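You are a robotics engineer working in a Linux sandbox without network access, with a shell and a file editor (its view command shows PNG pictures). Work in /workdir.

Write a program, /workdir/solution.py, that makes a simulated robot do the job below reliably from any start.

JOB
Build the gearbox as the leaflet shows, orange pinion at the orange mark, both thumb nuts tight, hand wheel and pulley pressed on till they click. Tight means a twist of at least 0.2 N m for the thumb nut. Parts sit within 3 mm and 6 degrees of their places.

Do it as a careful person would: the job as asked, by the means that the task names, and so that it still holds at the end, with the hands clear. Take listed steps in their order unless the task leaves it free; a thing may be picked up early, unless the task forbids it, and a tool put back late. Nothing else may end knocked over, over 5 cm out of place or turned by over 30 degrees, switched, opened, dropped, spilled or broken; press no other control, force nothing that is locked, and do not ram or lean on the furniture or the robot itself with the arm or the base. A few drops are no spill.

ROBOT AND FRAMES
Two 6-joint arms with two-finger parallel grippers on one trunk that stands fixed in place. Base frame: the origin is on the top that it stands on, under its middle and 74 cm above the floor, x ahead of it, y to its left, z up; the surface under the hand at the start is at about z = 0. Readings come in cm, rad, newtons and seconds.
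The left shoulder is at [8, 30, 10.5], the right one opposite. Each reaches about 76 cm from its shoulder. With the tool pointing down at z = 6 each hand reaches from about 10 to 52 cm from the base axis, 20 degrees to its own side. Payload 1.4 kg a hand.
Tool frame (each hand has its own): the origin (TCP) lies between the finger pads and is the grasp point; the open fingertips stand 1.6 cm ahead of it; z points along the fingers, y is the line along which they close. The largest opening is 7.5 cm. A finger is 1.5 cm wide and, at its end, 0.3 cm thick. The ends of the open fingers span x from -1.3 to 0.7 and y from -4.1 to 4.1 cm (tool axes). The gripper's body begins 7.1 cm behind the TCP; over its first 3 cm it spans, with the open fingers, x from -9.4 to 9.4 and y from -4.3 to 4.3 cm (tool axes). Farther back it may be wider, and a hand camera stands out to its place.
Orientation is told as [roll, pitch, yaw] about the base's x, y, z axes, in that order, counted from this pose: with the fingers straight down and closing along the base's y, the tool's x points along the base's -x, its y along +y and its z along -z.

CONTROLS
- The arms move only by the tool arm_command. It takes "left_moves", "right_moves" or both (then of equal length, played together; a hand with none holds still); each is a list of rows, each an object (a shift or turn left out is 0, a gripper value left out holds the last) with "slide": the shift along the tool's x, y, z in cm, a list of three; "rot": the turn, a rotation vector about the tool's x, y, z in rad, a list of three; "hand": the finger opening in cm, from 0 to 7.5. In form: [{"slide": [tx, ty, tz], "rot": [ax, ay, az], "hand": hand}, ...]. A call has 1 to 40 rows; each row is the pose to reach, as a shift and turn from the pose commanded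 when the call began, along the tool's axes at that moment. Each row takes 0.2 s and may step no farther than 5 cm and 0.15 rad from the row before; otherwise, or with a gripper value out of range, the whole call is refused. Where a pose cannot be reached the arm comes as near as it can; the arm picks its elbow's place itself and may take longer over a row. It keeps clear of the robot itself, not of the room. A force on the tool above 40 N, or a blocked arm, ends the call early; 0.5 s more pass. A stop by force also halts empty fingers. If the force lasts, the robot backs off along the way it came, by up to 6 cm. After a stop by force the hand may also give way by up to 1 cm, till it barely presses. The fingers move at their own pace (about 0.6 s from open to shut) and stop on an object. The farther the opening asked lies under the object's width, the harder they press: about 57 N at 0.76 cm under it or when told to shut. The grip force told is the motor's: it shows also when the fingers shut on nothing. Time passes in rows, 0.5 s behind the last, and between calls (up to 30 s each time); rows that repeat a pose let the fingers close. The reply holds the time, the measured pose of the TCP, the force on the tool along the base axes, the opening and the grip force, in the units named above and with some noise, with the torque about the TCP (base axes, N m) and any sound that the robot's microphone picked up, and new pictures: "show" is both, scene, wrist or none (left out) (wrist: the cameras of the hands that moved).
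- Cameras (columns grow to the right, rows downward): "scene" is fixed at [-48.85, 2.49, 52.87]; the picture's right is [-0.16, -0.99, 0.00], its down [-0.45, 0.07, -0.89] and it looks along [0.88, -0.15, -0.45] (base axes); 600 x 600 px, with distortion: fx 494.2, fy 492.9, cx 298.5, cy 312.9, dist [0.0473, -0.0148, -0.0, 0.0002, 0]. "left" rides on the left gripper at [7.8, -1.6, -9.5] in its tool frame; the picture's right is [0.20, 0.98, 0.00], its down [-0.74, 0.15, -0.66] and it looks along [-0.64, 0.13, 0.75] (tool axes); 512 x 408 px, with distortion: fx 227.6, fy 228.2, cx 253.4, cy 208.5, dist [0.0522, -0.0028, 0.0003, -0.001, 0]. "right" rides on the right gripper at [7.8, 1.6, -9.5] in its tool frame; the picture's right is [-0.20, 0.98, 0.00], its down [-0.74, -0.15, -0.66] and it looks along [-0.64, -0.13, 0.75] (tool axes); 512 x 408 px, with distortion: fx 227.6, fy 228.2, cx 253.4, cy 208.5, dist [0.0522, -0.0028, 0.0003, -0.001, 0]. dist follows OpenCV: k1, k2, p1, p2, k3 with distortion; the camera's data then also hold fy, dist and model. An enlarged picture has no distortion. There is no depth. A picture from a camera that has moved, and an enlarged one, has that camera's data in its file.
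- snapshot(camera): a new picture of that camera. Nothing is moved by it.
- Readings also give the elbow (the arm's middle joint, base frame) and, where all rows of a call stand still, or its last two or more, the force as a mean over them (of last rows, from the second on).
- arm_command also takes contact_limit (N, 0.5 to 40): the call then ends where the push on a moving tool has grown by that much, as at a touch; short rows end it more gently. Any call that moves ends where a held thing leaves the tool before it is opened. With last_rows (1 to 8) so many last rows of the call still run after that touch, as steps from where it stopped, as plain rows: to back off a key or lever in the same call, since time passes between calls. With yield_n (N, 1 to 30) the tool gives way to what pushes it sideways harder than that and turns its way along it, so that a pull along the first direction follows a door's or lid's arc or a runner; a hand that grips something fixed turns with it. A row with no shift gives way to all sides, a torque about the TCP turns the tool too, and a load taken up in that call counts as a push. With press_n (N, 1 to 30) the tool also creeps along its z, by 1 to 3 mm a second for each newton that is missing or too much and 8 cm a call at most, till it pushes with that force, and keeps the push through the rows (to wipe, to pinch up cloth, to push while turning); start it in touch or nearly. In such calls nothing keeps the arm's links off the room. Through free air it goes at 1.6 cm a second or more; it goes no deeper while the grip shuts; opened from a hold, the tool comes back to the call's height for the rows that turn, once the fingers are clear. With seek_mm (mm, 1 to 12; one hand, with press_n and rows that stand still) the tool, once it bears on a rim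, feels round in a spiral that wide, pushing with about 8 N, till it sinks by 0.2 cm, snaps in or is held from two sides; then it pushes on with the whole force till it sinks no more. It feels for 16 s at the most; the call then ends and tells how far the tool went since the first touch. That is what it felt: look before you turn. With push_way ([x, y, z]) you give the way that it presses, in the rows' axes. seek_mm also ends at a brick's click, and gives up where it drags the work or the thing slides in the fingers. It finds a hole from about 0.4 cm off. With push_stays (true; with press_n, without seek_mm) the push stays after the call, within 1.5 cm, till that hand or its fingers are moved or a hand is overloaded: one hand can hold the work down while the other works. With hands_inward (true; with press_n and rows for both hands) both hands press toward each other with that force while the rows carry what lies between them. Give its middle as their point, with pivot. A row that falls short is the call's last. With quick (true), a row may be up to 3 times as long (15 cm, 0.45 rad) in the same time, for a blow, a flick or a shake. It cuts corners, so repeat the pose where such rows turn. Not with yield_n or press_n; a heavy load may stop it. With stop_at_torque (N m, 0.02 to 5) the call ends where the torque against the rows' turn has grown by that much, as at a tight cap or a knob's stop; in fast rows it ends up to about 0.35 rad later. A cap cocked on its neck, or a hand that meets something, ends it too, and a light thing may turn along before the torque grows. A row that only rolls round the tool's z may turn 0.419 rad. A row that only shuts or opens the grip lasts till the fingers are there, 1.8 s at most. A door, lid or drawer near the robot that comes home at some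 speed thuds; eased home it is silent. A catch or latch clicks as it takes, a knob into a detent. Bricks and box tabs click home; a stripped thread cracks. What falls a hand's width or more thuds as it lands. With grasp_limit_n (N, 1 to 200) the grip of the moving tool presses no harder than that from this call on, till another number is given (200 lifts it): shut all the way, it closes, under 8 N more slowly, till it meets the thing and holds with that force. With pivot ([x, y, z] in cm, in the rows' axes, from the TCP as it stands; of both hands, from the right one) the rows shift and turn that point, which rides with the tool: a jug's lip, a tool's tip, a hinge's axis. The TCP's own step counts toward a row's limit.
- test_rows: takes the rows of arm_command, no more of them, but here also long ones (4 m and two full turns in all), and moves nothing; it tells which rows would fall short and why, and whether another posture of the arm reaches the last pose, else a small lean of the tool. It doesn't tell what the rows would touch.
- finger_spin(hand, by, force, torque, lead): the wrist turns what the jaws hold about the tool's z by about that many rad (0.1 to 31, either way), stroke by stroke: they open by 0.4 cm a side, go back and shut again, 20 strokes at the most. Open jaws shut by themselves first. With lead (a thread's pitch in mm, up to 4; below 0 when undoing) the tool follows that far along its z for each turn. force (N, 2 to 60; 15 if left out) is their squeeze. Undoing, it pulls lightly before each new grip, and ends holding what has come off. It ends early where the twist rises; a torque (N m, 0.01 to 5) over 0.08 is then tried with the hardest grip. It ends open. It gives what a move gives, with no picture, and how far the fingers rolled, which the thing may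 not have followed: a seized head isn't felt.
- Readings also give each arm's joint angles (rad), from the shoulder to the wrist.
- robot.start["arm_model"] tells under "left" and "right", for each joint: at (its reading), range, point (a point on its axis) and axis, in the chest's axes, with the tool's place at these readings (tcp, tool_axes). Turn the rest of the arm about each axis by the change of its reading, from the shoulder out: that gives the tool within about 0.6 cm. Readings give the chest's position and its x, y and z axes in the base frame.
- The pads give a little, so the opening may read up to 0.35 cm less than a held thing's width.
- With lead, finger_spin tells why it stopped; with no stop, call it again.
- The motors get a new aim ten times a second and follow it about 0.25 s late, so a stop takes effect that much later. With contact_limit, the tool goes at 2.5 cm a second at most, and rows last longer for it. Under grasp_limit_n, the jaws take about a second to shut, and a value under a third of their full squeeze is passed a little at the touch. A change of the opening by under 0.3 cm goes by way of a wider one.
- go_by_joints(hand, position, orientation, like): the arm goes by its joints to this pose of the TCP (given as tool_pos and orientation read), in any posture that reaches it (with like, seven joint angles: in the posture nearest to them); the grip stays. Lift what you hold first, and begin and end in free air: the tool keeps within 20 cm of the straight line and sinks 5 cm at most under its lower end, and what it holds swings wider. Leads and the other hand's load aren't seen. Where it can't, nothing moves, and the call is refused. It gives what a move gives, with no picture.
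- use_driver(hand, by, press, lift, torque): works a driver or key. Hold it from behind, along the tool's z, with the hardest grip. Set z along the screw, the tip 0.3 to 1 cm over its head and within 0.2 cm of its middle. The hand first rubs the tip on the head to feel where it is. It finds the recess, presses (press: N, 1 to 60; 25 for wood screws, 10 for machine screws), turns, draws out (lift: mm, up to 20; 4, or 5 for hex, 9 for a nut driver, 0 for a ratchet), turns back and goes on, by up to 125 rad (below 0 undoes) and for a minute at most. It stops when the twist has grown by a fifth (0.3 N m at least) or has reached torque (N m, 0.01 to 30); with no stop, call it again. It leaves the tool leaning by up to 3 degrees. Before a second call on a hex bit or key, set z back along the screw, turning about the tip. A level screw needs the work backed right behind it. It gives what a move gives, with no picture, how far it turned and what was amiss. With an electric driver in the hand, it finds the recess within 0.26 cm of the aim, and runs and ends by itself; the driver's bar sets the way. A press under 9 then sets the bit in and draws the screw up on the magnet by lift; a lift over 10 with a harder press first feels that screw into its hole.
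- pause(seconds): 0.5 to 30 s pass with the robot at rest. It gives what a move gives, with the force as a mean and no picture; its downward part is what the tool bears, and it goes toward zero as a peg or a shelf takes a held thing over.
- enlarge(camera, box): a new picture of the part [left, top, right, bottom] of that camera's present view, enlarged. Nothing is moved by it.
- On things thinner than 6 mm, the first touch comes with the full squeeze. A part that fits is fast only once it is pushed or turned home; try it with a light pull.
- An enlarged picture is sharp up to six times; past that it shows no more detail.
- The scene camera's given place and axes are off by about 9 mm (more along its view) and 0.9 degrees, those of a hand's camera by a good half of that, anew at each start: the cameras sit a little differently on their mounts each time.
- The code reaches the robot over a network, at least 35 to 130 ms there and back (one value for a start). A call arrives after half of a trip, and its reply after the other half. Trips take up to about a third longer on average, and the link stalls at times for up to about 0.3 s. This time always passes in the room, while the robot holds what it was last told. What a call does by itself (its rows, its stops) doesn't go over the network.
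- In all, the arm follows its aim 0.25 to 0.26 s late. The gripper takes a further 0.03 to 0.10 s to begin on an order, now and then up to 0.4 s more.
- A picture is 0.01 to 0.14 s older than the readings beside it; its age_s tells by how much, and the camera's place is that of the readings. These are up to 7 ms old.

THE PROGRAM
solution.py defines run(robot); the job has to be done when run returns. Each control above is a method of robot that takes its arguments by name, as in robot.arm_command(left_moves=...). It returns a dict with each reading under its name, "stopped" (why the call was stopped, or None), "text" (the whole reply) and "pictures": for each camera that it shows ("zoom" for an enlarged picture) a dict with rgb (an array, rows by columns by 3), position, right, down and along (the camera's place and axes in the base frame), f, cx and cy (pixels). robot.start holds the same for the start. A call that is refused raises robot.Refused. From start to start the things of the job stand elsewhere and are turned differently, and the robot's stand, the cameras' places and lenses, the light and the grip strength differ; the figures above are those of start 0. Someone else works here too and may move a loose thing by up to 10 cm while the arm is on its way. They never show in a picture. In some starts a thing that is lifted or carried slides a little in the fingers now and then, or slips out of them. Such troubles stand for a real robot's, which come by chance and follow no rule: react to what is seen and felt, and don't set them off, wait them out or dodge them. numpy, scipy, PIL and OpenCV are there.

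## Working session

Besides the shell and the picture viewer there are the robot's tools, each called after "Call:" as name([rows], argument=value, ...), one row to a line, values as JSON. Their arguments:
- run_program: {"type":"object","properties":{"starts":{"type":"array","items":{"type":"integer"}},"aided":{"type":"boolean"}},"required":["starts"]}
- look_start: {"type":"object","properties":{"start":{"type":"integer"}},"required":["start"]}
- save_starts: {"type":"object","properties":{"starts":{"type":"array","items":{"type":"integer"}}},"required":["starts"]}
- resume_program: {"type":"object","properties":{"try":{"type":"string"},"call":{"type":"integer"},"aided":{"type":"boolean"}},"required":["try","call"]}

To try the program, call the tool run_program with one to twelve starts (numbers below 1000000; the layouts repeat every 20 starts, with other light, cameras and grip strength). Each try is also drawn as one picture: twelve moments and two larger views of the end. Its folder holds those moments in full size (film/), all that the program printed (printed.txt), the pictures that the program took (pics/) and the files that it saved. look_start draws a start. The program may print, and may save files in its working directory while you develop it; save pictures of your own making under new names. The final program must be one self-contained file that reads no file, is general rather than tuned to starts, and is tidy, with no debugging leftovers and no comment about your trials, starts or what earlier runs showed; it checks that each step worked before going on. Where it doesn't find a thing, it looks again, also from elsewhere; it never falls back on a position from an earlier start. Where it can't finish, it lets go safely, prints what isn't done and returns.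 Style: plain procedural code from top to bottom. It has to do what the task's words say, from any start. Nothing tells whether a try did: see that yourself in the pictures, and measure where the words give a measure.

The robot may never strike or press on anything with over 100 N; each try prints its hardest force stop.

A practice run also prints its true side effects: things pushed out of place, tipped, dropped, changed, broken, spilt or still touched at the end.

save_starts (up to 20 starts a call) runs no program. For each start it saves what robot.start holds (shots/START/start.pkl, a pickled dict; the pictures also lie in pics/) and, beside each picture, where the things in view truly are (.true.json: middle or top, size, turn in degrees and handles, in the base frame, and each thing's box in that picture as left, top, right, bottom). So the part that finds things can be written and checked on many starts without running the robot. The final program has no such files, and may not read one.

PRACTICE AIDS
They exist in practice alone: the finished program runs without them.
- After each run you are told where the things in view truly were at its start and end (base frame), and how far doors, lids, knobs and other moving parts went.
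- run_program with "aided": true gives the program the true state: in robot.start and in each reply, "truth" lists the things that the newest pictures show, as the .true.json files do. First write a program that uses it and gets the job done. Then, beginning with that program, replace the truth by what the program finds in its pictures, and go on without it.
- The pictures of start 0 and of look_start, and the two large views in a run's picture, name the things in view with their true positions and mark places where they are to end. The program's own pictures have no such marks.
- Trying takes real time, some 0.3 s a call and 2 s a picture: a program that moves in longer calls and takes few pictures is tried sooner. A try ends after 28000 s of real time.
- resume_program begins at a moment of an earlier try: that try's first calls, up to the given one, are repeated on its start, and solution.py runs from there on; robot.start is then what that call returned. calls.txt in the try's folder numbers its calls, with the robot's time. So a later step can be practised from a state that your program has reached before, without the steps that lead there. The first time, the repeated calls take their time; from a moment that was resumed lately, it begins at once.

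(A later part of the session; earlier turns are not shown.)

```bash
cd /workdir; cat src/30_vision.py src/40_arms.py
```

```text
# --------------------------------------------------------------------------------------- vision
# Tints are the logarithms of red over green, blue over green and brightness, taken against the
# table's. Each colour has the range of tints it takes in light and shade.

TABLE_RGB = np.array([100.0, 108.0, 88.0])
COLOURS = {
    "table": ((-0.06, -0.1, -0.9), (0.05, 0.06, 0.4)),
    "plate": ((0.07, -0.03, -0.4), (0.17, 0.2, 0.9)),
    "orange": ((0.5, -1.3, -1.0), (1.3, -0.1, 0.7)),
    "brass": ((0.22, -1.4, -1.0), (0.52, -0.35, 0.8)),
    "green": ((-1.2, -0.9, -1.5), (-0.3, -0.1, 0.4)),
    "blue": ((-0.9, 0.5, -1.5), (-0.15, 1.1, 0.4)),
    "white": ((0.04, 0.0, 0.05), (0.18, 0.22, 1.0)),
    "black": ((-0.05, 0.03, -3.0), (0.2, 0.35, -0.8)),
    "finger": ((0.0, 0.06, -3.0), (0.2, 0.35, -0.2)),
    "grey": ((-0.02, 0.13, -0.9), (0.12, 0.32, 0.1)),
    "teal": ((-0.4, 0.08, -0.7), (-0.08, 0.35, 0.3)),
    "wood": ((0.3, -0.45, -0.7), (0.6, -0.1, 0.4)),
}
TINT_SLACK = np.array([0.04, 0.06, 0.15], np.float32)
# The mixes of red, green and blue that rise at the edge of a coloured thing, but not at a shadow's.
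EDGE_MIXES = {"orange": (1.3, -1.0, -0.3), "brass": (0.7, 0.4, -1.25), "green": (-1.4, 1.9, -0.7),
              "blue": (-1.0, -0.2, 1.35), "teal": (-2.6, 0.8, 2.0), "grey": (0.3, -2.6, 2.85)}


def shades(view):
    if "shades" not in view.layers:
        view.layers["shades"] = cv2.GaussianBlur(np.float32(view.rgb * (TABLE_RGB / view.arm.table)), (0, 0), 0.7)
    return view.layers["shades"]


def tints(view):
    if "tints" not in view.layers:
        logs = cv2.log(shades(view) + 8) - np.float32(np.log(TABLE_RGB + 8))
        view.layers["tints"] = cv2.transform(logs, np.array([[1, -1, 0], [0, -1, 1], [0.35, 0.45, 0.2]]))
    return view.layers["tints"]


def likeness(view, colour):
    """How much each pixel looks like the colour, from 0 to 1."""
    if colour not in view.layers:
        low, high = np.float32(COLOURS[colour])
        beyond = (tints(view) - np.clip(tints(view), low, high)) / TINT_SLACK
        view.layers[colour] = 1 / (1 + cv2.transform(beyond * beyond, np.ones((1, 3))))
    return view.layers[colour]


def sample(image, pixels):
    grid = pixels.reshape(len(pixels), -1, 2).astype(np.float32)
    values = cv2.remap(image, grid, None, cv2.INTER_LINEAR, borderMode=cv2.BORDER_REPLICATE)
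    return values.reshape(pixels.shape[:-1] + image.shape[2:])


def project(view, points):
    local = carry(inverse(view.camera), points)
    return view.f * local[..., :2] / np.maximum(local[..., 2:], 0.5) + view.centre


def rays(view, pixels):
    flat = (np.asarray(pixels, float) - view.centre) / view.f
    return np.concatenate([flat, np.ones_like(flat[..., :1])], -1) @ view.camera[:3, :3].T


def on_level(view, pixels, z):
    """Where the lines of sight through the pixels meet the level z."""
    ways, eye = rays(view, pixels), view.camera[:3, 3]
    return eye + ways * (z - eye[2]) / np.minimum(ways[..., 2:], -0.02)


def in_picture(view, pixels, margin=3):
    return np.all((pixels > margin) & (pixels < np.array(view.rgb.shape[1::-1]) - margin), -1)


def hit_depths(view, pixels, shape, T, swell=0.0):
    """For each line of sight and each piece, the depth at which they meet."""
    normals = shape.faces[:, :3] @ T[:3, :3].T
    room = np.float32(swell - shape.faces[:, 3] - normals @ (view.camera[:3, 3] - T[:3, 3]))
    slopes = np.float32(rays(view, pixels)) @ np.float32(normals.T) + np.float32(1e-9)
    depths = room / slopes
    entry = np.maximum.reduceat(np.where(slopes < 0, depths, -np.inf), shape.first_face, axis=1)
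    leave = np.minimum.reduceat(np.where(slopes > 0, depths, np.inf), shape.first_face, axis=1)
    return np.where((entry < leave) & (entry > 0), entry, np.inf)


def outline(view, shape, T, others=()):
    """The visible points of a shape's outline, with their pixels, outward normals and colours."""
    sight = carry(inverse(T), view.camera[:3, 3]) - shape.edges[:, :3]
    facing = np.stack([(sight * shape.edges[:, k:k + 3]).sum(1) for k in (6, 9)])
    chosen = np.flatnonzero(facing[0] * facing[1] < 0)
    edges, colours = shape.edges[chosen], shape.colours[shape.owner[chosen]]
    points = carry(T, edges[:, :3])
    pixels = project(view, points)
    middles = np.array([p.corners.mean(0) for p in shape.pieces])[shape.owner[chosen]]
    normals = (project(view, carry(T, edges[:, :3] + 0.01 * edges[:, 3:6])) - pixels)[:, ::-1] * (1, -1)
    normals /= np.linalg.norm(normals, axis=1, keepdims=True) + 1e-9
    normals *= np.sign(((pixels - project(view, carry(T, middles))) * normals).sum(1))[:, None]
    depths = carry(inverse(view.camera), points)[:, 2:]
    seen = in_picture(view, pixels) & (depths[:, 0] > 3)
    for other, place in [(shape, T), *others]:
        hits = hit_depths(view, pixels + 1.5 * normals, other, place, 0.0 if other is shape else 0.02)
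        alike = (colours[:, None] == other.colours) & (hits < np.inf)
        seen &= ~((hits < depths - 0.25) | alike).any(1)
    for other, place in () if "finger" in shape.colours else hand_shapes(view.tool, view.gap):
        seen &= ~(hit_depths(view, pixels, other, place, 0.06) < depths - 0.1).any(1)
    return SimpleNamespace(points=edges[seen, :3], pixels=pixels[seen], normals=normals[seen], colours=colours[seen])


def edge_evidence(view, line, offsets):
    """The contrast across the outline, and how well the colours suit it, at offsets from it."""
    spots, step = line.pixels[:, None] + offsets, line.normals[:, None]
    change = sample(shades(view), spots - step) - sample(shades(view), spots + step)
    contrast = np.sqrt((change * change).sum(-1) + 4 * (change[..., 0] - change[..., 1]) ** 2)
    suits = np.full(contrast.shape, 0.5, np.float32)
    for colour in set(line.colours) & set(COLOURS):
        rows, layer = line.colours == colour, likeness(view, colour)
        inner, outer = (sample(layer, spots[rows] + side * view.blur * step[rows]) for side in (-1, 1))
        suits[rows] = inner * (1 - 0.8 * outer)
        if colour in EDGE_MIXES:
            contrast[rows] = np.maximum(change[rows] @ np.float32(EDGE_MIXES[colour]), 0)
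    return contrast, suits


def thinned(line, most):
    rows = np.linspace(0, len(line.points) - 1, min(most, len(line.points))).astype(int)
    return SimpleNamespace(**{name: values[rows] for name, values in vars(line).items()})


def best_shift(view, line, reach, steps=12):
    """The shift in pixels that lays the outline best on the picture, and how well."""
    axis = np.linspace(-reach, reach, 2 * steps + 1)
    shifts = np.stack(np.meshgrid(axis, axis), -1).reshape(-1, 2)
    contrast, suits = edge_evidence(view, thinned(line, 120), shifts)
    scores = (suits * contrast / (contrast + 15)).mean(0) * (1 - 0.1 * (shifts ** 2).sum(1) / reach ** 2)
    return shifts[scores.argmax()], float(scores.max())


def edge_peaks(view, line, reach):
    """Along each normal, the places of the edges and their strength."""
    steps = np.arange(-np.ceil(reach), np.ceil(reach) + 0.1, 1.0)
    contrast, suits = edge_evidence(view, line, steps[:, None] * line.normals[:, None])
    before, here, after = contrast[:, :-2], contrast[:, 1:-1], contrast[:, 2:]
    places = steps[1:-1] + np.clip(0.5 * (before - after) / np.minimum(before - 2 * here + after, -1e-6), -0.5, 0.5)
    return places, (here > before) * (here >= after) * suits[:, 1:-1] * here ** 2 / (here ** 2 + 12 ** 2)


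def fit(view, shape, guess, slack, search=0.0, others=(), start=None):
    """The pose at which a shape's outline meets the picture's edges.

    slack says how far the pose may be from the guess: three turns and three shifts, in the shape's
    own axes. search is how far in cm the outline is looked for. The result has the pose, the share
    of the visible outline that was found, the share that is visible, and the information gained.
    """
    T, firmness = guess if start is None else start, np.diag(1 / np.square(slack))
    result = SimpleNamespace(pose=T, found=0.0, points=0, information=np.zeros((6, 6)), line=None)
    middle = shape.corners.mean(0)
    scale = view.f / max(3.0, carry(inverse(view.camera) @ T, middle)[2])
    line = outline(view, shape, T, others)
    if len(line.points) < 12:
        return result
    shift, _ = best_shift(view, line, max(search * scale, 2.0), int(np.clip(search * scale / 1.5, 3, 24)))
    for reach in (max(4.0, 0.2 * scale), max(3.5, 0.1 * scale), 3.5):
        line.pixels = line.pixels + shift
        places, strength = edge_peaks(view, line, reach)
        for width in np.array([0.5, 0.35, 0.25, 0.2]) * reach:
            local = carry(inverse(view.camera) @ T, line.points)
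            pixels = view.f * local[:, :2] / local[:, 2:] + view.centre
            misses = places - ((pixels + shift - line.pixels) * line.normals).sum(1)[:, None]
            weights = strength * np.exp(-0.5 * (misses / width) ** 2)
            support = weights.sum(1)
            miss = (weights * misses).sum(1) / (support + 1e-9) + line.normals @ shift
            across = np.c_[line.normals, -(local[:, :2] * line.normals).sum(1) / local[:, 2]] * view.f / local[:, 2:]
            across = across @ view.camera[:3, :3].T @ T[:3, :3]
            slopes = np.c_[np.cross(line.points, across), across]
            trust = support / (support + 0.2) * min(1.0, 40 / len(miss)) / (0.6 * width) ** 2
            swelling = trust @ slopes / (trust.sum() + (0.25 + 0.004 * scale) ** -2)
            weighted = (slopes - swelling) * trust[:, None]
            information, drift = weighted.T @ slopes, to_twist(inverse(guess) @ T)
            T = T @ from_twist(np.linalg.solve(information + firmness, weighted.T @ miss - firmness @ drift))
            shift = np.zeros(2)
        result = SimpleNamespace(pose=T, found=float((support > 0.15).mean()), points=len(miss), information=information, line=line)
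        line = outline(view, shape, T, others)
        if len(line.points) < 12:
            break
    return result


# ----------------------------------------------------------------------------------------- arms
# An arm's errors hold, for its six joints each, the offset, the sag under load and the slack,
# and then how its camera sits against the given mount. Friction leaves a joint behind its aim, at
# one or the other side of a band, according to the way it went last.

BAND = np.array([0.58, 1.86, 1.68, 1.43, 1.03, 1.4]) * DEG
BAND_MIDDLE = np.array([0, 0, -0.32, 0.15, 0.06, 0]) * DEG
USUAL_ERRORS = np.r_[[0] * 6, 0, 0.05, 0.15, 0.2, 0.1, 0, [-0.12] * 6, [0] * 6] * DEG
ERROR_SIZES = np.r_[[3 * DEG] * 6, [0.2 * DEG] * 6, [0.08 * DEG] * 6, [0.6 * DEG] * 3, 0.5, 0.5, 1.0]
PICTURE_SIZE = np.array([512, 408])

world = SimpleNamespace()


def read_tool(reply, side):
    roll, pitch, yaw = reply[side + "_orientation"]
    return pose(reply[side + "_tool_pos"], rot((0, 0, yaw)) @ rot((0, pitch, 0)) @ rot((roll, 0, 0)) @ DOWN)


def given_camera(picture):
    left, _, right = np.linalg.svd(np.stack([picture["right"], picture["down"], picture["along"]], 1))
    return pose(picture["position"], left @ right)


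def make_arm(side, start):
    tool, picture = read_tool(start, side), start["pictures"][side]
    q = backward(side, tool)
    return SimpleNamespace(
        side=side, q=q, aim=q.copy(), home=q.copy(), way=np.zeros(6), errors=USUAL_ERRORS.copy(),
        gap=start[side + "_finger_gap"], mount=inverse(tool) @ given_camera(picture), table=TABLE_RGB,
        lens=(picture["f"], np.array([picture["cx"], picture["cy"]]), picture["dist"][0]),
        fingers=None, base_views=[], held=None, grip=None)


def note_readings(reply):
    for arm in world.arms:
        q = backward(arm.side, read_tool(reply, arm.side))
        arm.q, arm.gap = arm.q if q is None else q, reply[arm.side + "_finger_gap"]
    return reply


def joint_errors(arm, q, way):
    return arm.errors[:6] + arm.errors[6:12] * weight_torques(arm.side, q) + arm.errors[12:18] * way


def true_joints(arm):
    return arm.q + joint_errors(arm, arm.q, arm.way)


def tool_at(arm, q, way):
    return forward(arm.side, q + joint_errors(arm, q, way))


def tool_now(arm):
    return forward(arm.side, true_joints(arm))


def joints_for(arm, T, margin=0.0):
    """The true joint angles for a tool pose, or None if it is out of reach."""
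    joints = backward(arm.side, T)
    return joints if joints is not None and within_limits(joints - arm.errors[:6], margin) else None


def camera_in_tool(arm):
    return arm.mount @ from_twist(arm.errors[18:])


def place_view(view):
    """Sets a picture's tool and camera poses by the arm's present calibration."""
    view.tool = tool_at(view.arm, view.q, view.way)
    view.camera = view.tool @ camera_in_tool(view.arm)
    return view


def make_view(arm, picture):
    return place_view(SimpleNamespace(
        arm=arm, rgb=picture["rgb"], f=picture["f"], centre=np.array([picture["cx"], picture["cy"]]), layers={},
        q=arm.q, way=arm.way, gap=arm.gap, blur=2.0 + 0.3 * picture["f"] / arm.lens[0]))


def look(arm, points=None, margin=1.0):
    """A picture from the hand's camera, enlarged round the points with a margin in cm."""
    low, high = np.zeros(2), PICTURE_SIZE
    if points is not None:
        f, centre, bulge = arm.lens
        local = carry(inverse(tool_now(arm) @ camera_in_tool(arm)), points)
        depths = np.maximum(local[:, 2:], 3.0)
        flat = np.clip(local[:, :2] / depths, -1.2, 1.2)
        pixels = centre + f * flat * (1 + bulge * (flat * flat).sum(1, keepdims=True))
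        first, last = np.clip([(pixels - f * margin / depths).min(0), (pixels + f * margin / depths).max(0)], 0, PICTURE_SIZE)
        size = PICTURE_SIZE * np.clip(((last - first) / PICTURE_SIZE).max(), 0.28, 1)
        low = np.clip((first + last - size) / 2, 0, PICTURE_SIZE - size)
        high = low + size
    box = [int(value) for value in (*low, *high)]
    return make_view(arm, world.robot.enlarge(camera=arm.side, box=box)["pictures"]["zoom"])


def send(arm, aims, gap=None, **options):
    """One command through these joint aims."""
    origin, rows = inverse(forward(arm.side, arm.aim)), []
    for aim in aims:
        twist = to_twist(origin @ forward(arm.side, aim))
        rows.append({"slide": twist[3:].tolist(), "rot": twist[:3].tolist()})
        if gap is not None:
            rows[-1]["hand"] = float(np.clip(gap, 0, WIDEST))
    reply = note_readings(world.robot.arm_command(**{arm.side + "_moves": rows}, **options))
    arm.aim = aims[-1]
    if reply["stopped"] or "press_n" in options:
        arm.aim, arm.way = arm.q + BAND_MIDDLE, np.zeros(6)
    return reply


def follow(arm, path, gap=None, rest=1, touching=False, **options):
    """Moves through true joint angles, each aim set ahead by the friction."""
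    joints, way, aims, ways = true_joints(arm), arm.way, [], []
    for goal in list(path) + [path[-1]] * rest:
        moving = ((goal - joints) * way > 0) | (np.abs(goal - joints) > 0.12 * DEG)
        way, joints = np.where(moving, np.sign(goal - joints), way), np.where(moving, goal, joints)
        aims.append(joints - joint_errors(arm, joints - arm.errors[:6], way) + BAND_MIDDLE + way * BAND / 2)
        ways.append(way)
    for rows in np.array_split(np.arange(len(aims)), 1 + len(aims) // 28):
        arm.way = ways[rows[-1]]
        reply = send(arm, [aims[row] for row in rows], gap, **options)
        if reply["stopped"]:
            return reply
    if not touching and "press_n" not in options:
        arm.aim = arm.q + BAND_MIDDLE + way * BAND / 2
    return reply


def between(A, B, share):
    return pose(A[:3, 3] + share * (B[:3, 3] - A[:3, 3]), rot(share * rotvec(B[:3, :3] @ A[:3, :3].T)) @ A[:3, :3])


def slide_to(arm, T, pace=1.5, **options):
    """Moves the tool straight to a pose, by so many cm a row."""
    start = tool_now(arm)
    twist = to_twist(inverse(start) @ T)
    count = int(np.ceil(max(length(twist[3:]) / pace, length(twist[:3]) / 0.08, 1)))
    path = [joints_for(arm, between(start, T, (row + 1) / count), -0.03) for row in range(count)]
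    if any(joints is None for joints in path):
        raise Trouble("a pose is out of reach")
    return follow(arm, path, **options)


def settle(arm, T, gap=None):
    """Takes up a pose close by, with every joint arriving the way that it will go on downward."""
    goal, lower = joints_for(arm, T, -0.03), joints_for(arm, shifted(T, (0, 0, -1)), -0.1)
    if goal is None or lower is None:
        raise Trouble("a pose is out of reach")
    way = np.where(np.abs(lower - goal) > 0.1 * DEG, np.sign(lower - goal), 1)
    run_up = way * np.maximum(0.45 * DEG, 0.4 * np.abs(lower - goal))
    reply = follow(arm, [goal - share * run_up for share in (1, 1, 0.5, 0.15, 0)], gap)
    if reply["stopped"]:
        raise Trouble("the hand was stopped: " + str(reply["stopped"]))


def set_fingers(arm, gap, **options):
    return send(arm, [arm.aim] * 2, gap, **options)
```

```bash
cd /workdir; cat src/50_room.py src/60_calibration.py
```

```text
# ----------------------------------------------------------------------------- keeping clear
# The arms are covered with balls (x, y, z, radius). What stands on the table is a set of columns,
# the leaflets and the wall are boards.

def finger_balls():
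    balls = []
    for z in np.r_[np.arange(1.6, -1.5, -0.4), np.arange(-1.6, -4.7, -0.75)]:
        thick = np.interp(-z, (-1.6, 0, 1.5, 4.6), (0.3, 0.8, 1.6, 2.6))
        far = np.interp(-z, (-1.6, 1.2, 4.6), (-0.6, -2.7, -5.0))
        for x in np.linspace(far, 0.7, int(np.ceil((0.7 - far) / 0.55)) + 1):
            balls += [(x, y, z, 0) for y in np.linspace(0, thick, 2 + int(thick / 1.2))]
    return np.array(balls)


FINGER_BALLS = finger_balls()
BODY_BALLS = np.array([(x, y, -5.5, 0.8) for x in np.linspace(-8.7, 0.5, 9) for y in np.linspace(-5.2, 5.2, 9)]
                      + [(-4.4, 0, -10.5, 5.0), (-4.4, 0, -16, 4.0), (3, 0, -11.5, 2.8)])
LINK_BALLS = ((0, (0, 0, 8), 6.0), (1, (2, 0, 15), 5.0), (1, (2, 0, 22), 5.0), (1, (2, 0, 30), 5.0), (1, (2, 0, 37), 5.5),
              (2, (8, 0, 42), 5.0), (2, (14, 0, 43), 4.5), (2, (20, 0, 43), 4.5), (3, (26.5, 0, 43), 4.5),
              (3, (31.5, 0, 41), 4.0), (3, (31.5, 0, 36), 4.0))
POLE = np.array([0, 0, 0, 0, 5.0, 80, 0])


def hand_balls(arm, gap, load=True):
    """The balls of the hand and of what it holds, in the tool frame."""
    finger = FINGER_BALLS + (0, gap / 2, 0, 0)
    balls = [finger, finger * (1, -1, 1, 1), BODY_BALLS, [(8.3, arm.mount[1, 3], -11, 2.2)]]
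    if load and arm.held:
        points = carry(arm.grip, arm.held.kind.hull)
        balls.append(np.c_[points, np.zeros(len(points))])
    return np.vstack(balls)


def moved_balls(T, balls):
    return np.c_[carry(T, balls[:, :3]), balls[:, 3]]


def link_balls(arm, joints):
    links = link_poses(arm.side, joints)
    return np.array([(*carry(links[link], middle), radius) for link, middle, radius in LINK_BALLS])


def placed_columns(shape, T):
    """A shape's columns where it stands, each with its heading as a seventh number."""
    tops = carry(T, shape.columns[:, [0, 1, 5]])
    return np.c_[tops[:, :2], shape.columns[:, 2:5], tops[:, 2], np.full(len(tops), heading(T))]


def all_columns(skip=()):
    fixed = [POLE] + [(*stand[:2], 3.6, 10, 0, 2.2, 0) for stand in STANDS.values()]
    things = [thing for thing in world.things if thing.state != "held" and not any(thing is other for other in skip)]
    return np.vstack(fixed + [placed_columns(thing.kind.shape, thing.pose) for thing in things])


def column_gaps(balls, columns):
    away = balls[:, None, :2] - columns[:, :2]
    cos, sin = np.cos(columns[:, 6]), np.sin(columns[:, 6])
    along = np.maximum(np.abs(away[..., 0] * cos + away[..., 1] * sin) - columns[:, 2], 0)
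    across = np.maximum(np.abs(away[..., 1] * cos - away[..., 0] * sin) - columns[:, 3], 0)
    flat, up = np.hypot(along, across) - columns[:, 4] - 1e-3, balls[:, 2:3] - columns[:, 5]
    return np.where((flat > 0) & (up > 0), np.hypot(flat, up), np.where(flat > -2e-3, np.maximum(flat, up), up)) - balls[:, 3:]


def board_gap(balls):
    least = 99.0
    for board in world.boards:
        local = carry(inverse(board.pose), balls[:, :3])
        front = (-local[:, 1] + local[:, 2] * np.tan(board.lean)) * np.cos(board.lean)
        outside = np.c_[np.abs(local[:, 0]) - board.half, np.maximum(front, local[:, 1] - 20), local[:, 2] - board.height]
        gaps = np.linalg.norm(np.maximum(outside, 0), axis=1) + np.minimum(outside.max(1), 0)
        least = min(least, (gaps - balls[:, 3]).min())
    return least


def room_at(arm, joints, hand, columns):
    """The least gap between the arm and the room in this posture, and the hand's lowest point."""
    balls = moved_balls(forward(arm.side, joints), hand)
    middle, low = balls[:, :2].mean(0), (balls[:, 2] - balls[:, 3]).min()
    reach = np.hypot(columns[:, 2], columns[:, 3]) + columns[:, 4] + 22
    near = columns[(np.linalg.norm(columns[:, :2] - middle, axis=1) < reach) & (columns[:, 5] > low - 3)]
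    whole = np.vstack([balls[::5], balls[balls[:, 3] > 1], link_balls(arm, joints)[1:]])
    gaps = [3.0, board_gap(whole) - 0.6, column_gaps(whole, POLE[None]).min() - 0.5]
    if len(near):
        gaps.append(column_gaps(balls[balls[:, 2] - balls[:, 3] < near[:, 5].max() + 3], near).min(initial=3.0))
    own_foot = np.array([[*STANDS[arm.side][:2], 0, 0, 6.5, 17, 0]])
    gaps.append(column_gaps(balls[::3], own_foot).min())
    return min(gaps), low


def arm_balls(arm, joints):
    hand = np.array([(0, 0, -1, 4.5), (-4, 0, -6, 6.5), (-4.4, 0, -13, 5), (7, 0, -11, 4)])
    return np.vstack([link_balls(arm, joints), moved_balls(forward(arm.side, joints), hand)])


def gap_between(first, second):
    return (np.linalg.norm(first[:, None, :3] - second[:, :3], axis=2) - first[:, 3:] - second[:, 3]).min()


def other_arm(arm):
    return world.arms[arm is world.arms[0]]


# ----------------------------------------------------------------------------------- travelling

def raised(arm, T, height):
    """The joints that put the tool above its pose at a height, leaning as far as that needs."""
    wrist = carry(T, WRIST_IN_TOOL) - STANDS[arm.side]
    outward = np.array([wrist[0], wrist[1], 0]) / length(wrist[:2])
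    for lean in np.arange(0, 61, 6) * DEG:
        turn = rot(np.cross(outward, (0, 0, lean))) @ T[:3, :3]
        joints = joints_for(arm, pose((*T[:2, 3], max(height, T[2, 3])), turn), 0.02)
        if joints is not None:
            return joints
    return None


def tucked(swing):
    """The joints of an arm drawn in and swung to a bearing."""
    return np.array([swing, -24 * DEG, 20 * DEG, -13 * DEG, 0, 0])


def paced(arm, corners):
    """Rows along straight legs in joint space, starting and ending gently."""
    marks = [0.0]
    for a, b in zip(corners, corners[1:]):
        poses = [forward(arm.side, a + share * (b - a)) for share in np.linspace(0, 1, 5)]
        steps = np.array([to_twist(inverse(A) @ B) for A, B in zip(poses, poses[1:])]) * 4
        marks.append(marks[-1] + 1e-3 + max(np.linalg.norm(steps[:, 3:], axis=1).max() / 3.2,
                                            np.linalg.norm(steps[:, :3], axis=1).max() / 0.1, np.abs(b - a).max() / 0.13))
    speeds = np.r_[0.35, 0.7, np.ones(max(0, int(np.ceil(marks[-1] - 2.1)))), 0.7, 0.35]
    along = np.cumsum(speeds) / speeds.sum() * marks[-1]
    return np.array([np.interp(along, marks, column) for column in np.array(corners).T]).T


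def route(arm, goal, gap):
    """A way to the goal that keeps clear, or None."""
    start, hand, columns = true_joints(arm), hand_balls(arm, max(gap, arm.gap)), all_columns()
    other = arm_balls(other_arm(arm), true_joints(other_arm(arm)))
    ends = [forward(arm.side, joints) for joints in (start, goal)]
    rooms = [room_at(arm, joints, hand, columns) for joints in (start, goal)]
    apart = [gap_between(arm_balls(arm, joints), other) for joints in (start, goal)]
    options = [[start, goal]]
    for height in (13, 17):
        up, down = (raised(arm, T, height) for T in ends)
        inner = [tucked(joints[0]) for joints in (start, goal)]
        options += [[start, up, down, goal], [start, up, inner[0], down, goal], [start, up, inner[1], down, goal],
                    [start, up, *inner, down, goal]]
    for corners in options:
        if any(joints is None for joints in corners):
            continue
        path = paced(arm, corners)
        for joints in path[::-1]:
            room, low = room_at(arm, joints, hand, columns)
            distances = [length((forward(arm.side, joints) - T)[:2, 3]) for T in ends]
            wanted = min(1.2, *(gap_there - 0.2 + 0.3 * d for (gap_there, _), d in zip(rooms, distances)))
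            floor = min(7.5, *(low_there - 0.5 + 0.6 * max(0, d - 3) for (_, low_there), d in zip(rooms, distances)))
            if room < wanted or low < floor or gap_between(arm_balls(arm, joints), other) < min(2.0, apart[0] - 0.5):
                break
        else:
            return path
    return None


def make_way(arm, goal):
    """Draws the other arm in and swings it aside, if it is near this arm's goal."""
    other, here = other_arm(arm), true_joints(arm)
    needed = np.vstack([arm_balls(arm, here + share * (goal - here)) for share in (0.25, 0.5, 0.75, 1)])
    if gap_between(needed, arm_balls(other, true_joints(other))) > 5:
        return
    hand, columns, choices = hand_balls(other, other.gap), all_columns(), []
    for swing in np.arange(-120, 121, 15) * DEG:
        joints = tucked(swing)
        if room_at(other, joints, hand, columns)[0] > 2:
            spare = min(12.0, gap_between(needed, arm_balls(other, joints)))
            choices.append((3 * abs(swing - other.home[0]) - spare, joints))
    for _, joints in sorted(choices, key=lambda choice: choice[0]):
        path = route(other, joints, other.gap)
        if path is not None:
            follow(other, path)
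            return


def travel(arm, goal, gap=None):
    """Moves through free air to true joint angles."""
    if goal is None:
        raise Trouble("a pose is out of reach")
    make_way(arm, goal)
    path = route(arm, goal, arm.gap if gap is None else gap)
    if path is None:
        raise Trouble("there is no clear way")
    reply = follow(arm, path, gap)
    if reply["stopped"] or np.abs(true_joints(arm) - goal).max() > 3 * DEG:
        raise Trouble("the arm did not arrive: " + str(reply["stopped"]))


def viewpoints(arm, point, distances, yaws=(0, -35, 35, -70, 70), rolls=(0,), lowest=8.5):
    """Clear postures that have the point in the camera's view, above the fingers."""
    bearing = np.arctan2(*(point - STANDS[arm.side])[1::-1])
    mount, hand, columns = camera_in_tool(arm), hand_balls(arm, WIDEST), all_columns()
    for distance in distances:
        sight = carry(mount, distance * np.array([0, -0.35, 0.94]))
        for lean in (0, 12, 24, 36, 48):
            for yaw in yaws:
                for roll in rolls:
                    turn = tool_turn(bearing + yaw * DEG, lean * DEG, roll * DEG)
                    joints = joints_for(arm, pose(point - turn @ sight, turn), 0.06)
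                    if joints is not None:
                        room, low = room_at(arm, joints, hand, columns)
                        if room > 2 and low > lowest:
                            yield joints


# ---------------------------------------------------------------------------------- calibration

def learn_table_colour(arm, views):
    pixels = np.vstack([view.rgb[:170:4, ::4].reshape(-1, 3) for view in views]).astype(float) + 8
    ratios = np.log(pixels[:, [0, 2]] / pixels[:, [1]])
    middle = np.log((TABLE_RGB[[0, 2]] + 8) / (TABLE_RGB[1] + 8))
    for width in (0.2, 0.1, 0.05):
        near = (np.abs(ratios - middle) < width).all(1) & (pixels[:, 1] > 40)
        middle = np.median(ratios[near], 0) if near.any() else middle
    if near.any():
        arm.table = np.median(pixels[near, 1]) * np.exp([middle[0], 0, middle[1]]) - 8


def sighting(view, result, turn_noise, shift_noise):
    """A fitted pose as the camera sees it, weighted by how sure it is."""
    spread = np.linalg.inv(result.information + 1e-3 * np.eye(6)) + np.diag(np.repeat([turn_noise, shift_noise], 3) ** 2)
    return SimpleNamespace(q=view.q, way=view.way, seen=inverse(view.camera) @ result.pose,
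                           weight=np.linalg.inv(np.linalg.cholesky(spread)))


def find_fingers(arm, views):
    """Finds the open fingers, which stay put in the pictures while the background changes."""
    steady = SimpleNamespace(**{**vars(views[0]), "layers": {}})
    steady.rgb = np.median([view.rgb for view in views], axis=0)
    starts = [shifted(steady.tool, steady.camera[:3, 2] * depth) for depth in np.arange(-2.4, 2.5, 0.8)]
    results = [fit(steady, OPEN_FINGERS, steady.tool, (0.012, 0.012, 0.012, 1, 1, 1), 1.5, start=T) for T in starts]
    best = max(results, key=lambda result: result.found)
    if best.found > 0.4:
        arm.fingers = sighting(steady, best, 0.4 * DEG, 0.02)
        arm.errors[18:] = to_twist(inverse(arm.fingers.seen @ arm.mount))


def blobs(mask, least=6):
    """The middle, the area and the box of each patch in a mask, and the patches' labels."""
    count, labels, stats, middles = cv2.connectedComponentsWithStats(mask.astype(np.uint8))
    return [(label, middles[label], stats[label]) for label in range(1, count) if stats[label, cv2.CC_STAT_AREA] >= least], labels


def share_of(view, colour, points):
    pixels = project(view, points)
    pixels = pixels[in_picture(view, pixels)]
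    return float(sample(likeness(view, colour), pixels).mean()) if len(pixels) else 0.0


def ring(half_x, half_y, z, count=40):
    turns = np.arange(count) * 2 * np.pi / count
    ways = np.c_[np.cos(turns), np.sin(turns)]
    return np.c_[ways / np.abs(ways).max(1, keepdims=True) * (half_x, half_y), np.full(count, z)]


def find_empty_base(view):
    """The fit of the bare base in a picture: four brass bushings in a row beside the orange mark."""
    patches, _ = blobs(cv2.morphologyEx(np.uint8(likeness(view, "brass") > 0.3), cv2.MORPH_CLOSE, np.ones((3, 3))))
    spots, eye, best = [on_level(view, middle, 1.7) for _, middle, _ in patches], view.camera[:3, 3], None
    for first in spots:
        for last in spots:
            span = length(last - first) / (AXLE_X[3] - AXLE_X[0])
            thirds = [first + (last - first) * k / 3 for k in (1, 2)]
            if not 0.7 < span < 1.4 or any(min(length(spot - third) for spot in spots) > 0.7 for third in thirds):
                continue
            middle = eye + ((first + last) / 2 - eye) / span
            guess = upright(*(middle - (0, 0, 1.7)), np.arctan2(*(last - first)[1::-1]))
            if share_of(view, "orange", carry(guess, ring(1.2, 0.4, PLATE_TOP) + (-6.6, -2.9, 0))) < 0.15:
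                continue
            if share_of(view, "table", carry(guess, ring(15, 6.5, 0))) < 0.3:
                continue
            result = None
            for _ in range(2):
                result = fit(view, BASE.shape, guess, (0.08, 0.08, 0.05, 1, 1, 1), 0.4, start=result and result.pose)
            if result.found > 0.55 and (best is None or result.found > best.found):
                best = result
    return best


def calibration_misfit(values):
    base, rows = upright(values[0], values[1], 0, values[2]), []
    for arm, errors in zip(world.arms, values[3:].reshape(-1, 24)):
        arm.errors = errors
        mount = camera_in_tool(arm)
        rows.append((errors - USUAL_ERRORS) / ERROR_SIZES)
        if arm.fingers:
            rows.append(arm.fingers.weight @ to_twist(inverse(mount @ arm.fingers.seen)))
        for view in arm.base_views:
            miss = view.weight @ to_twist(inverse(tool_at(arm, view.q, view.way) @ mount @ view.seen) @ base)
            rows.append(miss * (1 + miss @ miss / 25) ** -0.25)
    return np.concatenate(rows)


def calibrate():
    """Fits the arms' errors and the base's place to all views of the base and the finger tips."""
    values = np.r_[world.base.pose[:2, 3], heading(world.base.pose), np.concatenate([arm.errors for arm in world.arms])]
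    values = least_squares(calibration_misfit, values, method="lm", max_nfev=400, xtol=1e-5, ftol=1e-4).x
    calibration_misfit(values)
    world.base.pose = upright(values[0], values[1], 0, values[2])


def shows_base(arm, joints):
    """Whether the base's bushings and mark would be in plain view in this posture."""
    tool = forward(arm.side, joints)
    view = SimpleNamespace(camera=tool @ camera_in_tool(arm), f=arm.lens[0], centre=arm.lens[1])
    pixels = project(view, carry(world.base.pose, [(-9, -3.5, 1.2), (-9, 2, 1.2), (8, -2, 1.2), (8, 2, 1.2), (0, 0, 1.2)]))
    hidden = any((hit_depths(view, pixels, shape, T, 0.2) < np.inf).any() for shape, T in hand_shapes(tool, WIDEST))
    return not hidden and np.all((pixels > 20) & (pixels < PICTURE_SIZE - 20))


def study_base(arm, count=8):
    """Looks at the bare base from postures as unlike as can be, and calibrates by it."""
    middle = carry(world.base.pose, (0, 0, PLATE_TOP))
    choices = [joints for joints in viewpoints(arm, middle, (20, 25, 31), rolls=(0, -14, 14)) if shows_base(arm, joints)]
    if not choices:
        return []
    spread = np.array(choices) * (3, 1.5, 1.5, 1.5, 2, 0.8)
    chosen = [int(np.linalg.norm(spread - np.median(spread, 0), axis=1).argmin())]
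    while len(chosen) < min(count, len(choices)):
        chosen.append(int(np.linalg.norm(spread[:, None] - spread[chosen], axis=2).min(1).argmax()))
    views = []
    while chosen:
        nearest = min(chosen, key=lambda index: np.abs(choices[index] - arm.q).max())
        chosen.remove(nearest)
        try:
            travel(arm, choices[nearest], WIDEST)
        except Trouble:
            continue
        views.append(look(arm))
        result = find_empty_base(views[-1])
        if result:
            arm.base_views.append(sighting(views[-1], result, 0.08 * DEG, 0.025))
            if len(arm.base_views) < 3:
                calibrate()
    return views
```

```bash
cd /workdir; cat src/70_handling.py src/80_building.py
```

```text
# ------------------------------------------------------------------------------ choosing a grip
# A grip is the pose of the thing in the tool frame.

def grip_of(kind, lean, roll=0.0):
    turn = tool_turn(0, lean, roll)
    height = kind.low + 0.48 * np.cos(lean) + 0.62 * abs(np.sin(lean))
    return inverse(pose((0, 0, height) - turn[:, 2], turn))


def opening(kind, spare=1.4):
    return min(WIDEST, kind.width + spare)


def reach_cost(arm, T):
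    """How awkward a tool pose is for the arm, or None if it is out of reach."""
    joints = joints_for(arm, T, 0.025)
    if joints is None:
        return None
    q = joints - arm.errors[:6]
    spare = np.minimum(q - JOINT_LOW, JOINT_HIGH - q)
    return 0.2 * q[5] ** 2 + 0.6 * q[4] ** 2 + 5 * max(0, 0.35 - spare[2]) + 8 * np.maximum(0, 0.1 - spare).sum()


def best_posture(arm, kind, T, grip, rise, gap, skip=()):
    """The cost and the tool pose of the best way to hold a thing at T and to go straight up from there."""
    choices = []
    for spin in (0, np.pi) if kind is COVER else np.arange(36) * 10 * DEG:
        tool = T @ upright(0, 0, 0, spin) @ inverse(grip)
        costs = [reach_cost(arm, shifted(tool, (0, 0, z))) for z in (rise, 0)]
        if None not in costs:
            choices.append((max(costs), tool))
    hand, columns, best = hand_balls(arm, gap, False), all_columns(skip), (np.inf, None)
    for cost, tool in sorted(choices, key=lambda choice: choice[0]):
        if cost > best[0]:
            break
        room = min(room_at(arm, joints_for(arm, shifted(tool, (0, 0, z))), hand, columns)[0] for z in (0, min(rise, 1.5)))
        low = moved_balls(tool, hand[hand[:, 3] > 0])
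        eye, point = carry(tool, arm.mount[:3, 3]), carry(T, (0, 0, kind.low / 2 + 0.3))
        sight = np.c_[point + np.outer(np.linspace(0.15, 0.9, 12), eye - point), np.full(12, 0.4)]
        cost += 2.5 * max(0, 0.9 - room) + 0.3 * (column_gaps(sight, columns).min(1) < 0).sum()
        if room > 0.12 and (low[:, 2] - low[:, 3]).min() > 0.6 and cost < best[0]:
            best = (cost, tool)
    return best


def clear_rise(thing):
    """How far above its grip the fingers are clear of a thing, and the thing clear of its holder."""
    return 2.2 if thing.kind in (AXLE, COVER) else min(2.5, thing.kind.height - thing.kind.low + 0.8)


def best_grip(arm, thing, goal=None, rise=0.0):
    """The cheapest way for an arm to pick a thing up and, if a goal is given, to put it there."""
    kind, best = thing.kind, SimpleNamespace(cost=np.inf, arm=arm)
    tilts = [(lean, roll) for lean in (0, 6, -6, 12, -12, 18, 24, 30, 36) for roll in ((0, 6, -6, 12, -12) if kind is COVER else (0,))]
    for lean, roll in sorted(tilts, key=lambda tilt: np.hypot(tilt[0], 2 * tilt[1])):
        grip, cost = grip_of(kind, lean * DEG, roll * DEG), (lean / 20) ** 2 + (roll / 10) ** 2
        if cost > best.cost:
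            break
        more, tool = best_posture(arm, kind, thing.pose, grip, clear_rise(thing), opening(kind), [thing])
        cost += 0.5 * more
        if goal is not None and cost < best.cost:
            cost += best_posture(arm, kind, goal, grip, rise, opening(kind, 0.7), [thing])[0]
        if cost < best.cost:
            best = SimpleNamespace(cost=cost, arm=arm, grip=grip, tool=tool)
    return best


# ------------------------------------------------------------------------------------ measuring

def occluders(view, skip=(), near=None):
    """The shapes and poses of the things that may hide others in a picture."""
    found = [(view.arm.held.kind.shape, view.tool @ view.arm.grip)] if view.arm.held and view.arm.held not in skip else []
    for thing in world.things:
        if thing.state != "held" and not any(thing is other for other in skip):
            if near is None or length(thing.pose[:2, 3] - near[:2]) < 7 + thing.kind.radius:
                found.append((thing.kind.shape, thing.pose))
    return found


def fit_part(view, kind, guess, slack, search, others):
    """Fits a part, trying the turns of its teeth or its handle."""
    count = {WHEEL.name: 12, COVER.name: 1}.get(kind.name, 3 if kind.period else 1)
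    slack = np.array(slack, float)
    slack[2] = slack[2] if kind is COVER else kind.period / count if kind.period else 1e-3
    results = []
    for k in range(count):
        start = guess @ upright(0, 0, 0, wrap(k * kind.period / count, kind.period or 1))
        results.append(fit(view, kind.shape, start, slack, search, others))
    return max(results, key=lambda result: result.found)


def measure_standing(arm, thing, margin, search, z_slack=0.15):
    """Looks closely at a thing on the table and notes its pose. Tells whether it is there."""
    view = look(arm, carry(thing.pose, thing.kind.hull), margin)
    tilt = 0.012 if thing.kind is AXLE else 0.004
    result = fit_part(view, thing.kind, thing.pose, (tilt, tilt, 0.05, 1, 1, z_slack), search, occluders(view, [thing], thing.pose[:3, 3]))
    keep(view, "stand " + thing.kind.name, guess=thing.pose, pose=result.pose, kind=thing.kind.name)  #D
    dlog("  stand", thing.kind.name, "found %.2f/%d" % (result.found, result.points), "moved mm", (result.pose - thing.pose)[:3, 3] * 10, "z %.2f" % result.pose[2, 3])  #D
    if result.found < 0.35:
        return False
    thing.pose = result.pose
    return True


def measure_held(arm, view):
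    """Notes how the held thing sits in the fingers. Tells whether it is there."""
    kind, guess = arm.held.kind, view.tool @ arm.grip
    result = fit_part(view, kind, guess, (0.012, 0.012, 0.01, 0.2, 0.2, 0.08), 0.3, [])
    dlog("  held", kind.name, "found %.2f/%d" % (result.found, result.points), "moved mm", (result.pose - guess)[:3, 3] * 10, "tilt", result.pose[:2, 2] / DEG)  #D
    if result.found < 0.3:
        return False
    arm.grip = inverse(view.tool) @ result.pose
    return True


# ----------------------------------------------------------------------------- picking, putting

def tool_over(arm, T, like):
    """The tool pose that holds the held thing at T, turned about its axis as near as can be to another."""
    held = like @ arm.grip
    spin = wrap(heading(held) - heading(T))
    spin = round(spin / np.pi) * np.pi if arm.held.kind is COVER else spin
    return T @ upright(0, 0, 0, spin) @ inverse(arm.grip)


def holding(arm):
    return abs(arm.gap - arm.held.kind.width + 0.1) < 0.4


def pick(plan, thing):
    arm, kind = plan.arm, thing.kind
    offset = plan.tool[:3, 3] - thing.pose[:3, 3]

    def grip_pose():
        turn = rot((0, 0, wrap(heading(thing.pose) - start_heading))) if kind is COVER else np.eye(3)
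        return pose(thing.pose[:3, 3] + turn @ offset, turn @ plan.tool[:3, :3])

    start_heading = heading(thing.pose)
    above = kind.height - kind.low + 1.5
    travel(arm, raised(arm, plan.tool, plan.tool[2, 3] + above), opening(kind))
    if not measure_standing(arm, thing, 2.0, 1.2):
        raise Trouble("the " + kind.name + " is not where it was")
    follow(arm, [raised(arm, grip_pose(), grip_pose()[2, 3] + above)] * 2)
    slide_to(arm, shifted(grip_pose(), (0, 0, 0.7)), 0.8)
    measure_standing(arm, thing, 0.8, 0.4)
    settle(arm, shifted(grip_pose(), (0, 0, 0.5)))
    slide_to(arm, grip_pose(), 0.25)
    dlog("  at grip, off mm", (tool_now(arm) - grip_pose())[:3, 3] * 10, "F", world.last[arm.side + "_wrist_force"])  #D
    grip = inverse(tool_now(arm)) @ thing.pose
    reply = set_fingers(arm, 0)
    grip[1, 3] = plan.grip[1, 3]
    arm.held, arm.grip, thing.state = thing, grip, "held"
    dlog("  shut: gap %.2f" % arm.gap, "grip N", reply[arm.side + "_grasp_force"], "off mm", (tool_now(arm) - grip_pose())[:3, 3] * 10)  #D
    if not holding(arm):
        raise Trouble("the fingers missed the " + kind.name)
    slide_to(arm, shifted(tool_now(arm), (0, 0, clear_rise(thing))), 0.6)
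    dlog("  lifted: gap %.2f" % arm.gap, "F", world.last[arm.side + "_wrist_force"], world.last.get("sound"))  #D


def let_go(arm, state, spare=0.8):
    """Opens the fingers and draws them up clear of the thing."""
    thing, here = arm.held, tool_now(arm)
    thing.pose, thing.state = here @ arm.grip, state
    arm.aim = arm.q + BAND_MIDDLE
    set_fingers(arm, opening(thing.kind, spare))
    arm.held = None
    top = max(thing.kind.height - thing.kind.low, 0) + 1.0
    slide_to(arm, shifted(here, (0, 0, min(top, 2.0))), 0.7)
    follow(arm, paced(arm, [true_joints(arm), raised(arm, here, here[2, 3] + top)]))


# ------------------------------------------------------------------------------------- building
# A seat is a part's place on the base: x along the base, z of its foot, and the z of the mouth,
# where its foot first meets the hole or the post that takes it.

def make_seat(kind, x, z, mouth, label):
    return SimpleNamespace(kind=kind, x=x, z=z, mouth=mouth, label=label, thing=None)


def leaflet_steps():
    first, second, third, fourth = AXLE_X
    return ([make_seat(AXLE, x, 0.4, BUSHING_TOP, "axle %d" % (k + 1)) for k, x in enumerate(AXLE_X)]
            + [make_seat(SPACER, third, 1.8, AXLE_TOP, "spacer on axle 3"),
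               make_seat(SPACER, fourth, 1.8, AXLE_TOP, "lower spacer on axle 4"),
               make_seat(SPACER, fourth, 3.0, AXLE_TOP, "upper spacer on axle 4"),
               make_seat(PINION, first, 1.8, AXLE_TOP, "pinion"),
               make_seat(DOUBLE_GEAR, second, 1.8, AXLE_TOP, "double gear on axle 2"),
               make_seat(DOUBLE_GEAR, third, 3.0, AXLE_TOP, "double gear on axle 3"),
               make_seat(SPACER, second, 4.2, AXLE_TOP, "spacer on axle 2"),
               make_seat(OUTPUT_GEAR, fourth, 4.2, AXLE_TOP, "output gear")]
            + [make_seat(SLEEVE, x, PLATE_TOP, STUD_TOP, "sleeve %d" % (k + 1)) for k, x in enumerate(STUD_X)]
            + [make_seat(COVER, 0.0, 5.45, STUD_TOP, "cover")]
            + [make_seat(NUT, x, 5.95, STUD_TOP, "thumb nut %d" % (k + 1)) for k, x in enumerate(STUD_X)]
            + [make_seat(WHEEL, first, 6.2, STUD_TOP, "hand wheel"), make_seat(PULLEY, fourth, 6.2, STUD_TOP, "pulley")])


def seat_pose(seat, z=None):
    return world.base.pose @ pose((seat.x, 0, seat.z if z is None else z))


def stroke(seat):
    return seat.mouth + 0.6 - seat.z


def look_at_seat(arm, seat, base):
    """Measures the held part and its seat in one picture. Gives the base's pose and the mouth's."""
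    foot = tool_now(arm) @ arm.grip
    points = np.vstack([carry(foot, arm.held.kind.hull), carry(base, [(seat.x, 0, seat.mouth), (seat.x, 0, PLATE_TOP)])])
    view = look(arm, points, 1.8)
    keep(view, "seat " + seat.label, base=base, grip=arm.grip, kind=seat.kind.name, x=seat.x, built=[(t.kind.name, t.pose) for t in world.things if t.state == "built"])  #D
    measure_held(arm, view)
    shift = base @ inverse(world.base.pose)
    axle = [s.thing for s in world.seats if s.kind is AXLE and s.x == seat.x and s.thing and seat.mouth == AXLE_TOP]
    others = [(thing.kind.shape, shift @ thing.pose) for thing in world.things if thing.state == "built"
              and not any(thing is other for other in axle)] + [(arm.held.kind.shape, view.tool @ arm.grip)]
    result = fit(view, BASE.shape, base, (0.004, 0.004, 0.008, 0.3, 0.3, 0.08), 0.5, others + [(AXLE.shape, shift @ a.pose) for a in axle])
    dlog("  base found %.2f/%d" % (result.found, result.points), "moved mm", (result.pose - base)[:3, 3] * 10)  #D
    base = result.pose if result.found > 0.3 else base
    mouth = base @ pose((seat.x, 0, seat.mouth))
    if axle:
        result = fit(view, AXLE.shape, base @ pose((seat.x, 0, 0.4)), (0.012, 0.012, 1e-3, 0.03, 0.03, 0.03), 0.15, others + [(BASE.shape, base)])
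        dlog("  axle found %.2f/%d" % (result.found, result.points), "tip off mm", (carry(result.pose, (0, 0, 5.6)) - mouth[:3, 3]) * 10)  #D
        if result.found > 0.3:
            mouth[:3, 3] = carry(result.pose, (0, 0, AXLE.height))
    return base, mouth


def foot_now(arm):
    return tool_now(arm) @ arm.grip


def over(arm, T, height):
    """The tool pose that holds the part upright at a height over T."""
    return shifted(tool_over(arm, T, tool_now(arm)), (0, 0, height))


def set_in(arm, seat):
    kind = seat.kind
    cost, tool = best_posture(arm, kind, seat_pose(seat), arm.grip, stroke(seat), opening(kind, 0.7))
    if tool is None:
        raise Trouble("the seat is out of reach")
    travel(arm, raised(arm, tool, tool[2, 3] + stroke(seat) + 2.2))
    base, mouth = look_at_seat(arm, seat, world.base.pose)
    goal = tool_over(arm, mouth, tool)
    follow(arm, paced(arm, [true_joints(arm), joints_for(arm, shifted(goal, (0, 0, 0.7)), -0.03)]))
    for attempt in range(4):
        settle(arm, over(arm, mouth, 0.5))
        base, mouth = look_at_seat(arm, seat, base)
        for _ in range(3):
            miss = (foot_now(arm) - mouth)[:3, 3]
            dlog("  hover miss mm", miss * 10)  #D
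            if length(miss[:2]) < 0.06:
                break
            settle(arm, over(arm, mouth, 0.5))
        reply = slide_to(arm, over(arm, mouth, -0.8), 0.16, touching=True)
        miss = (foot_now(arm) - mouth)[:3, 3]
        dlog("  entered mm", miss * 10, "F", reply[arm.side + "_wrist_force"], reply["stopped"], reply.get("sound"))  #D
        if miss[2] < -0.45:
            break
        look_at_seat(arm, seat, base)  #D
    else:
        raise Trouble("the " + kind.name + " does not go in")
    return base, mouth


def push_home(arm, seat, base):
    depth = foot_now(arm)[2, 3] - carry(base, (seat.x, 0, seat.z))[2]
    goal = over(arm, base @ pose((seat.x, 0, seat.z)), -0.4)
    reply = slide_to(arm, goal, 0.3, touching=True)
    miss = (foot_now(arm) - base @ pose((seat.x, 0, seat.z)))[:3, 3]
    dlog("  home mm", miss * 10, "F", reply[arm.side + "_wrist_force"], reply["stopped"], reply.get("sound"))  #D
    return miss[2]
```

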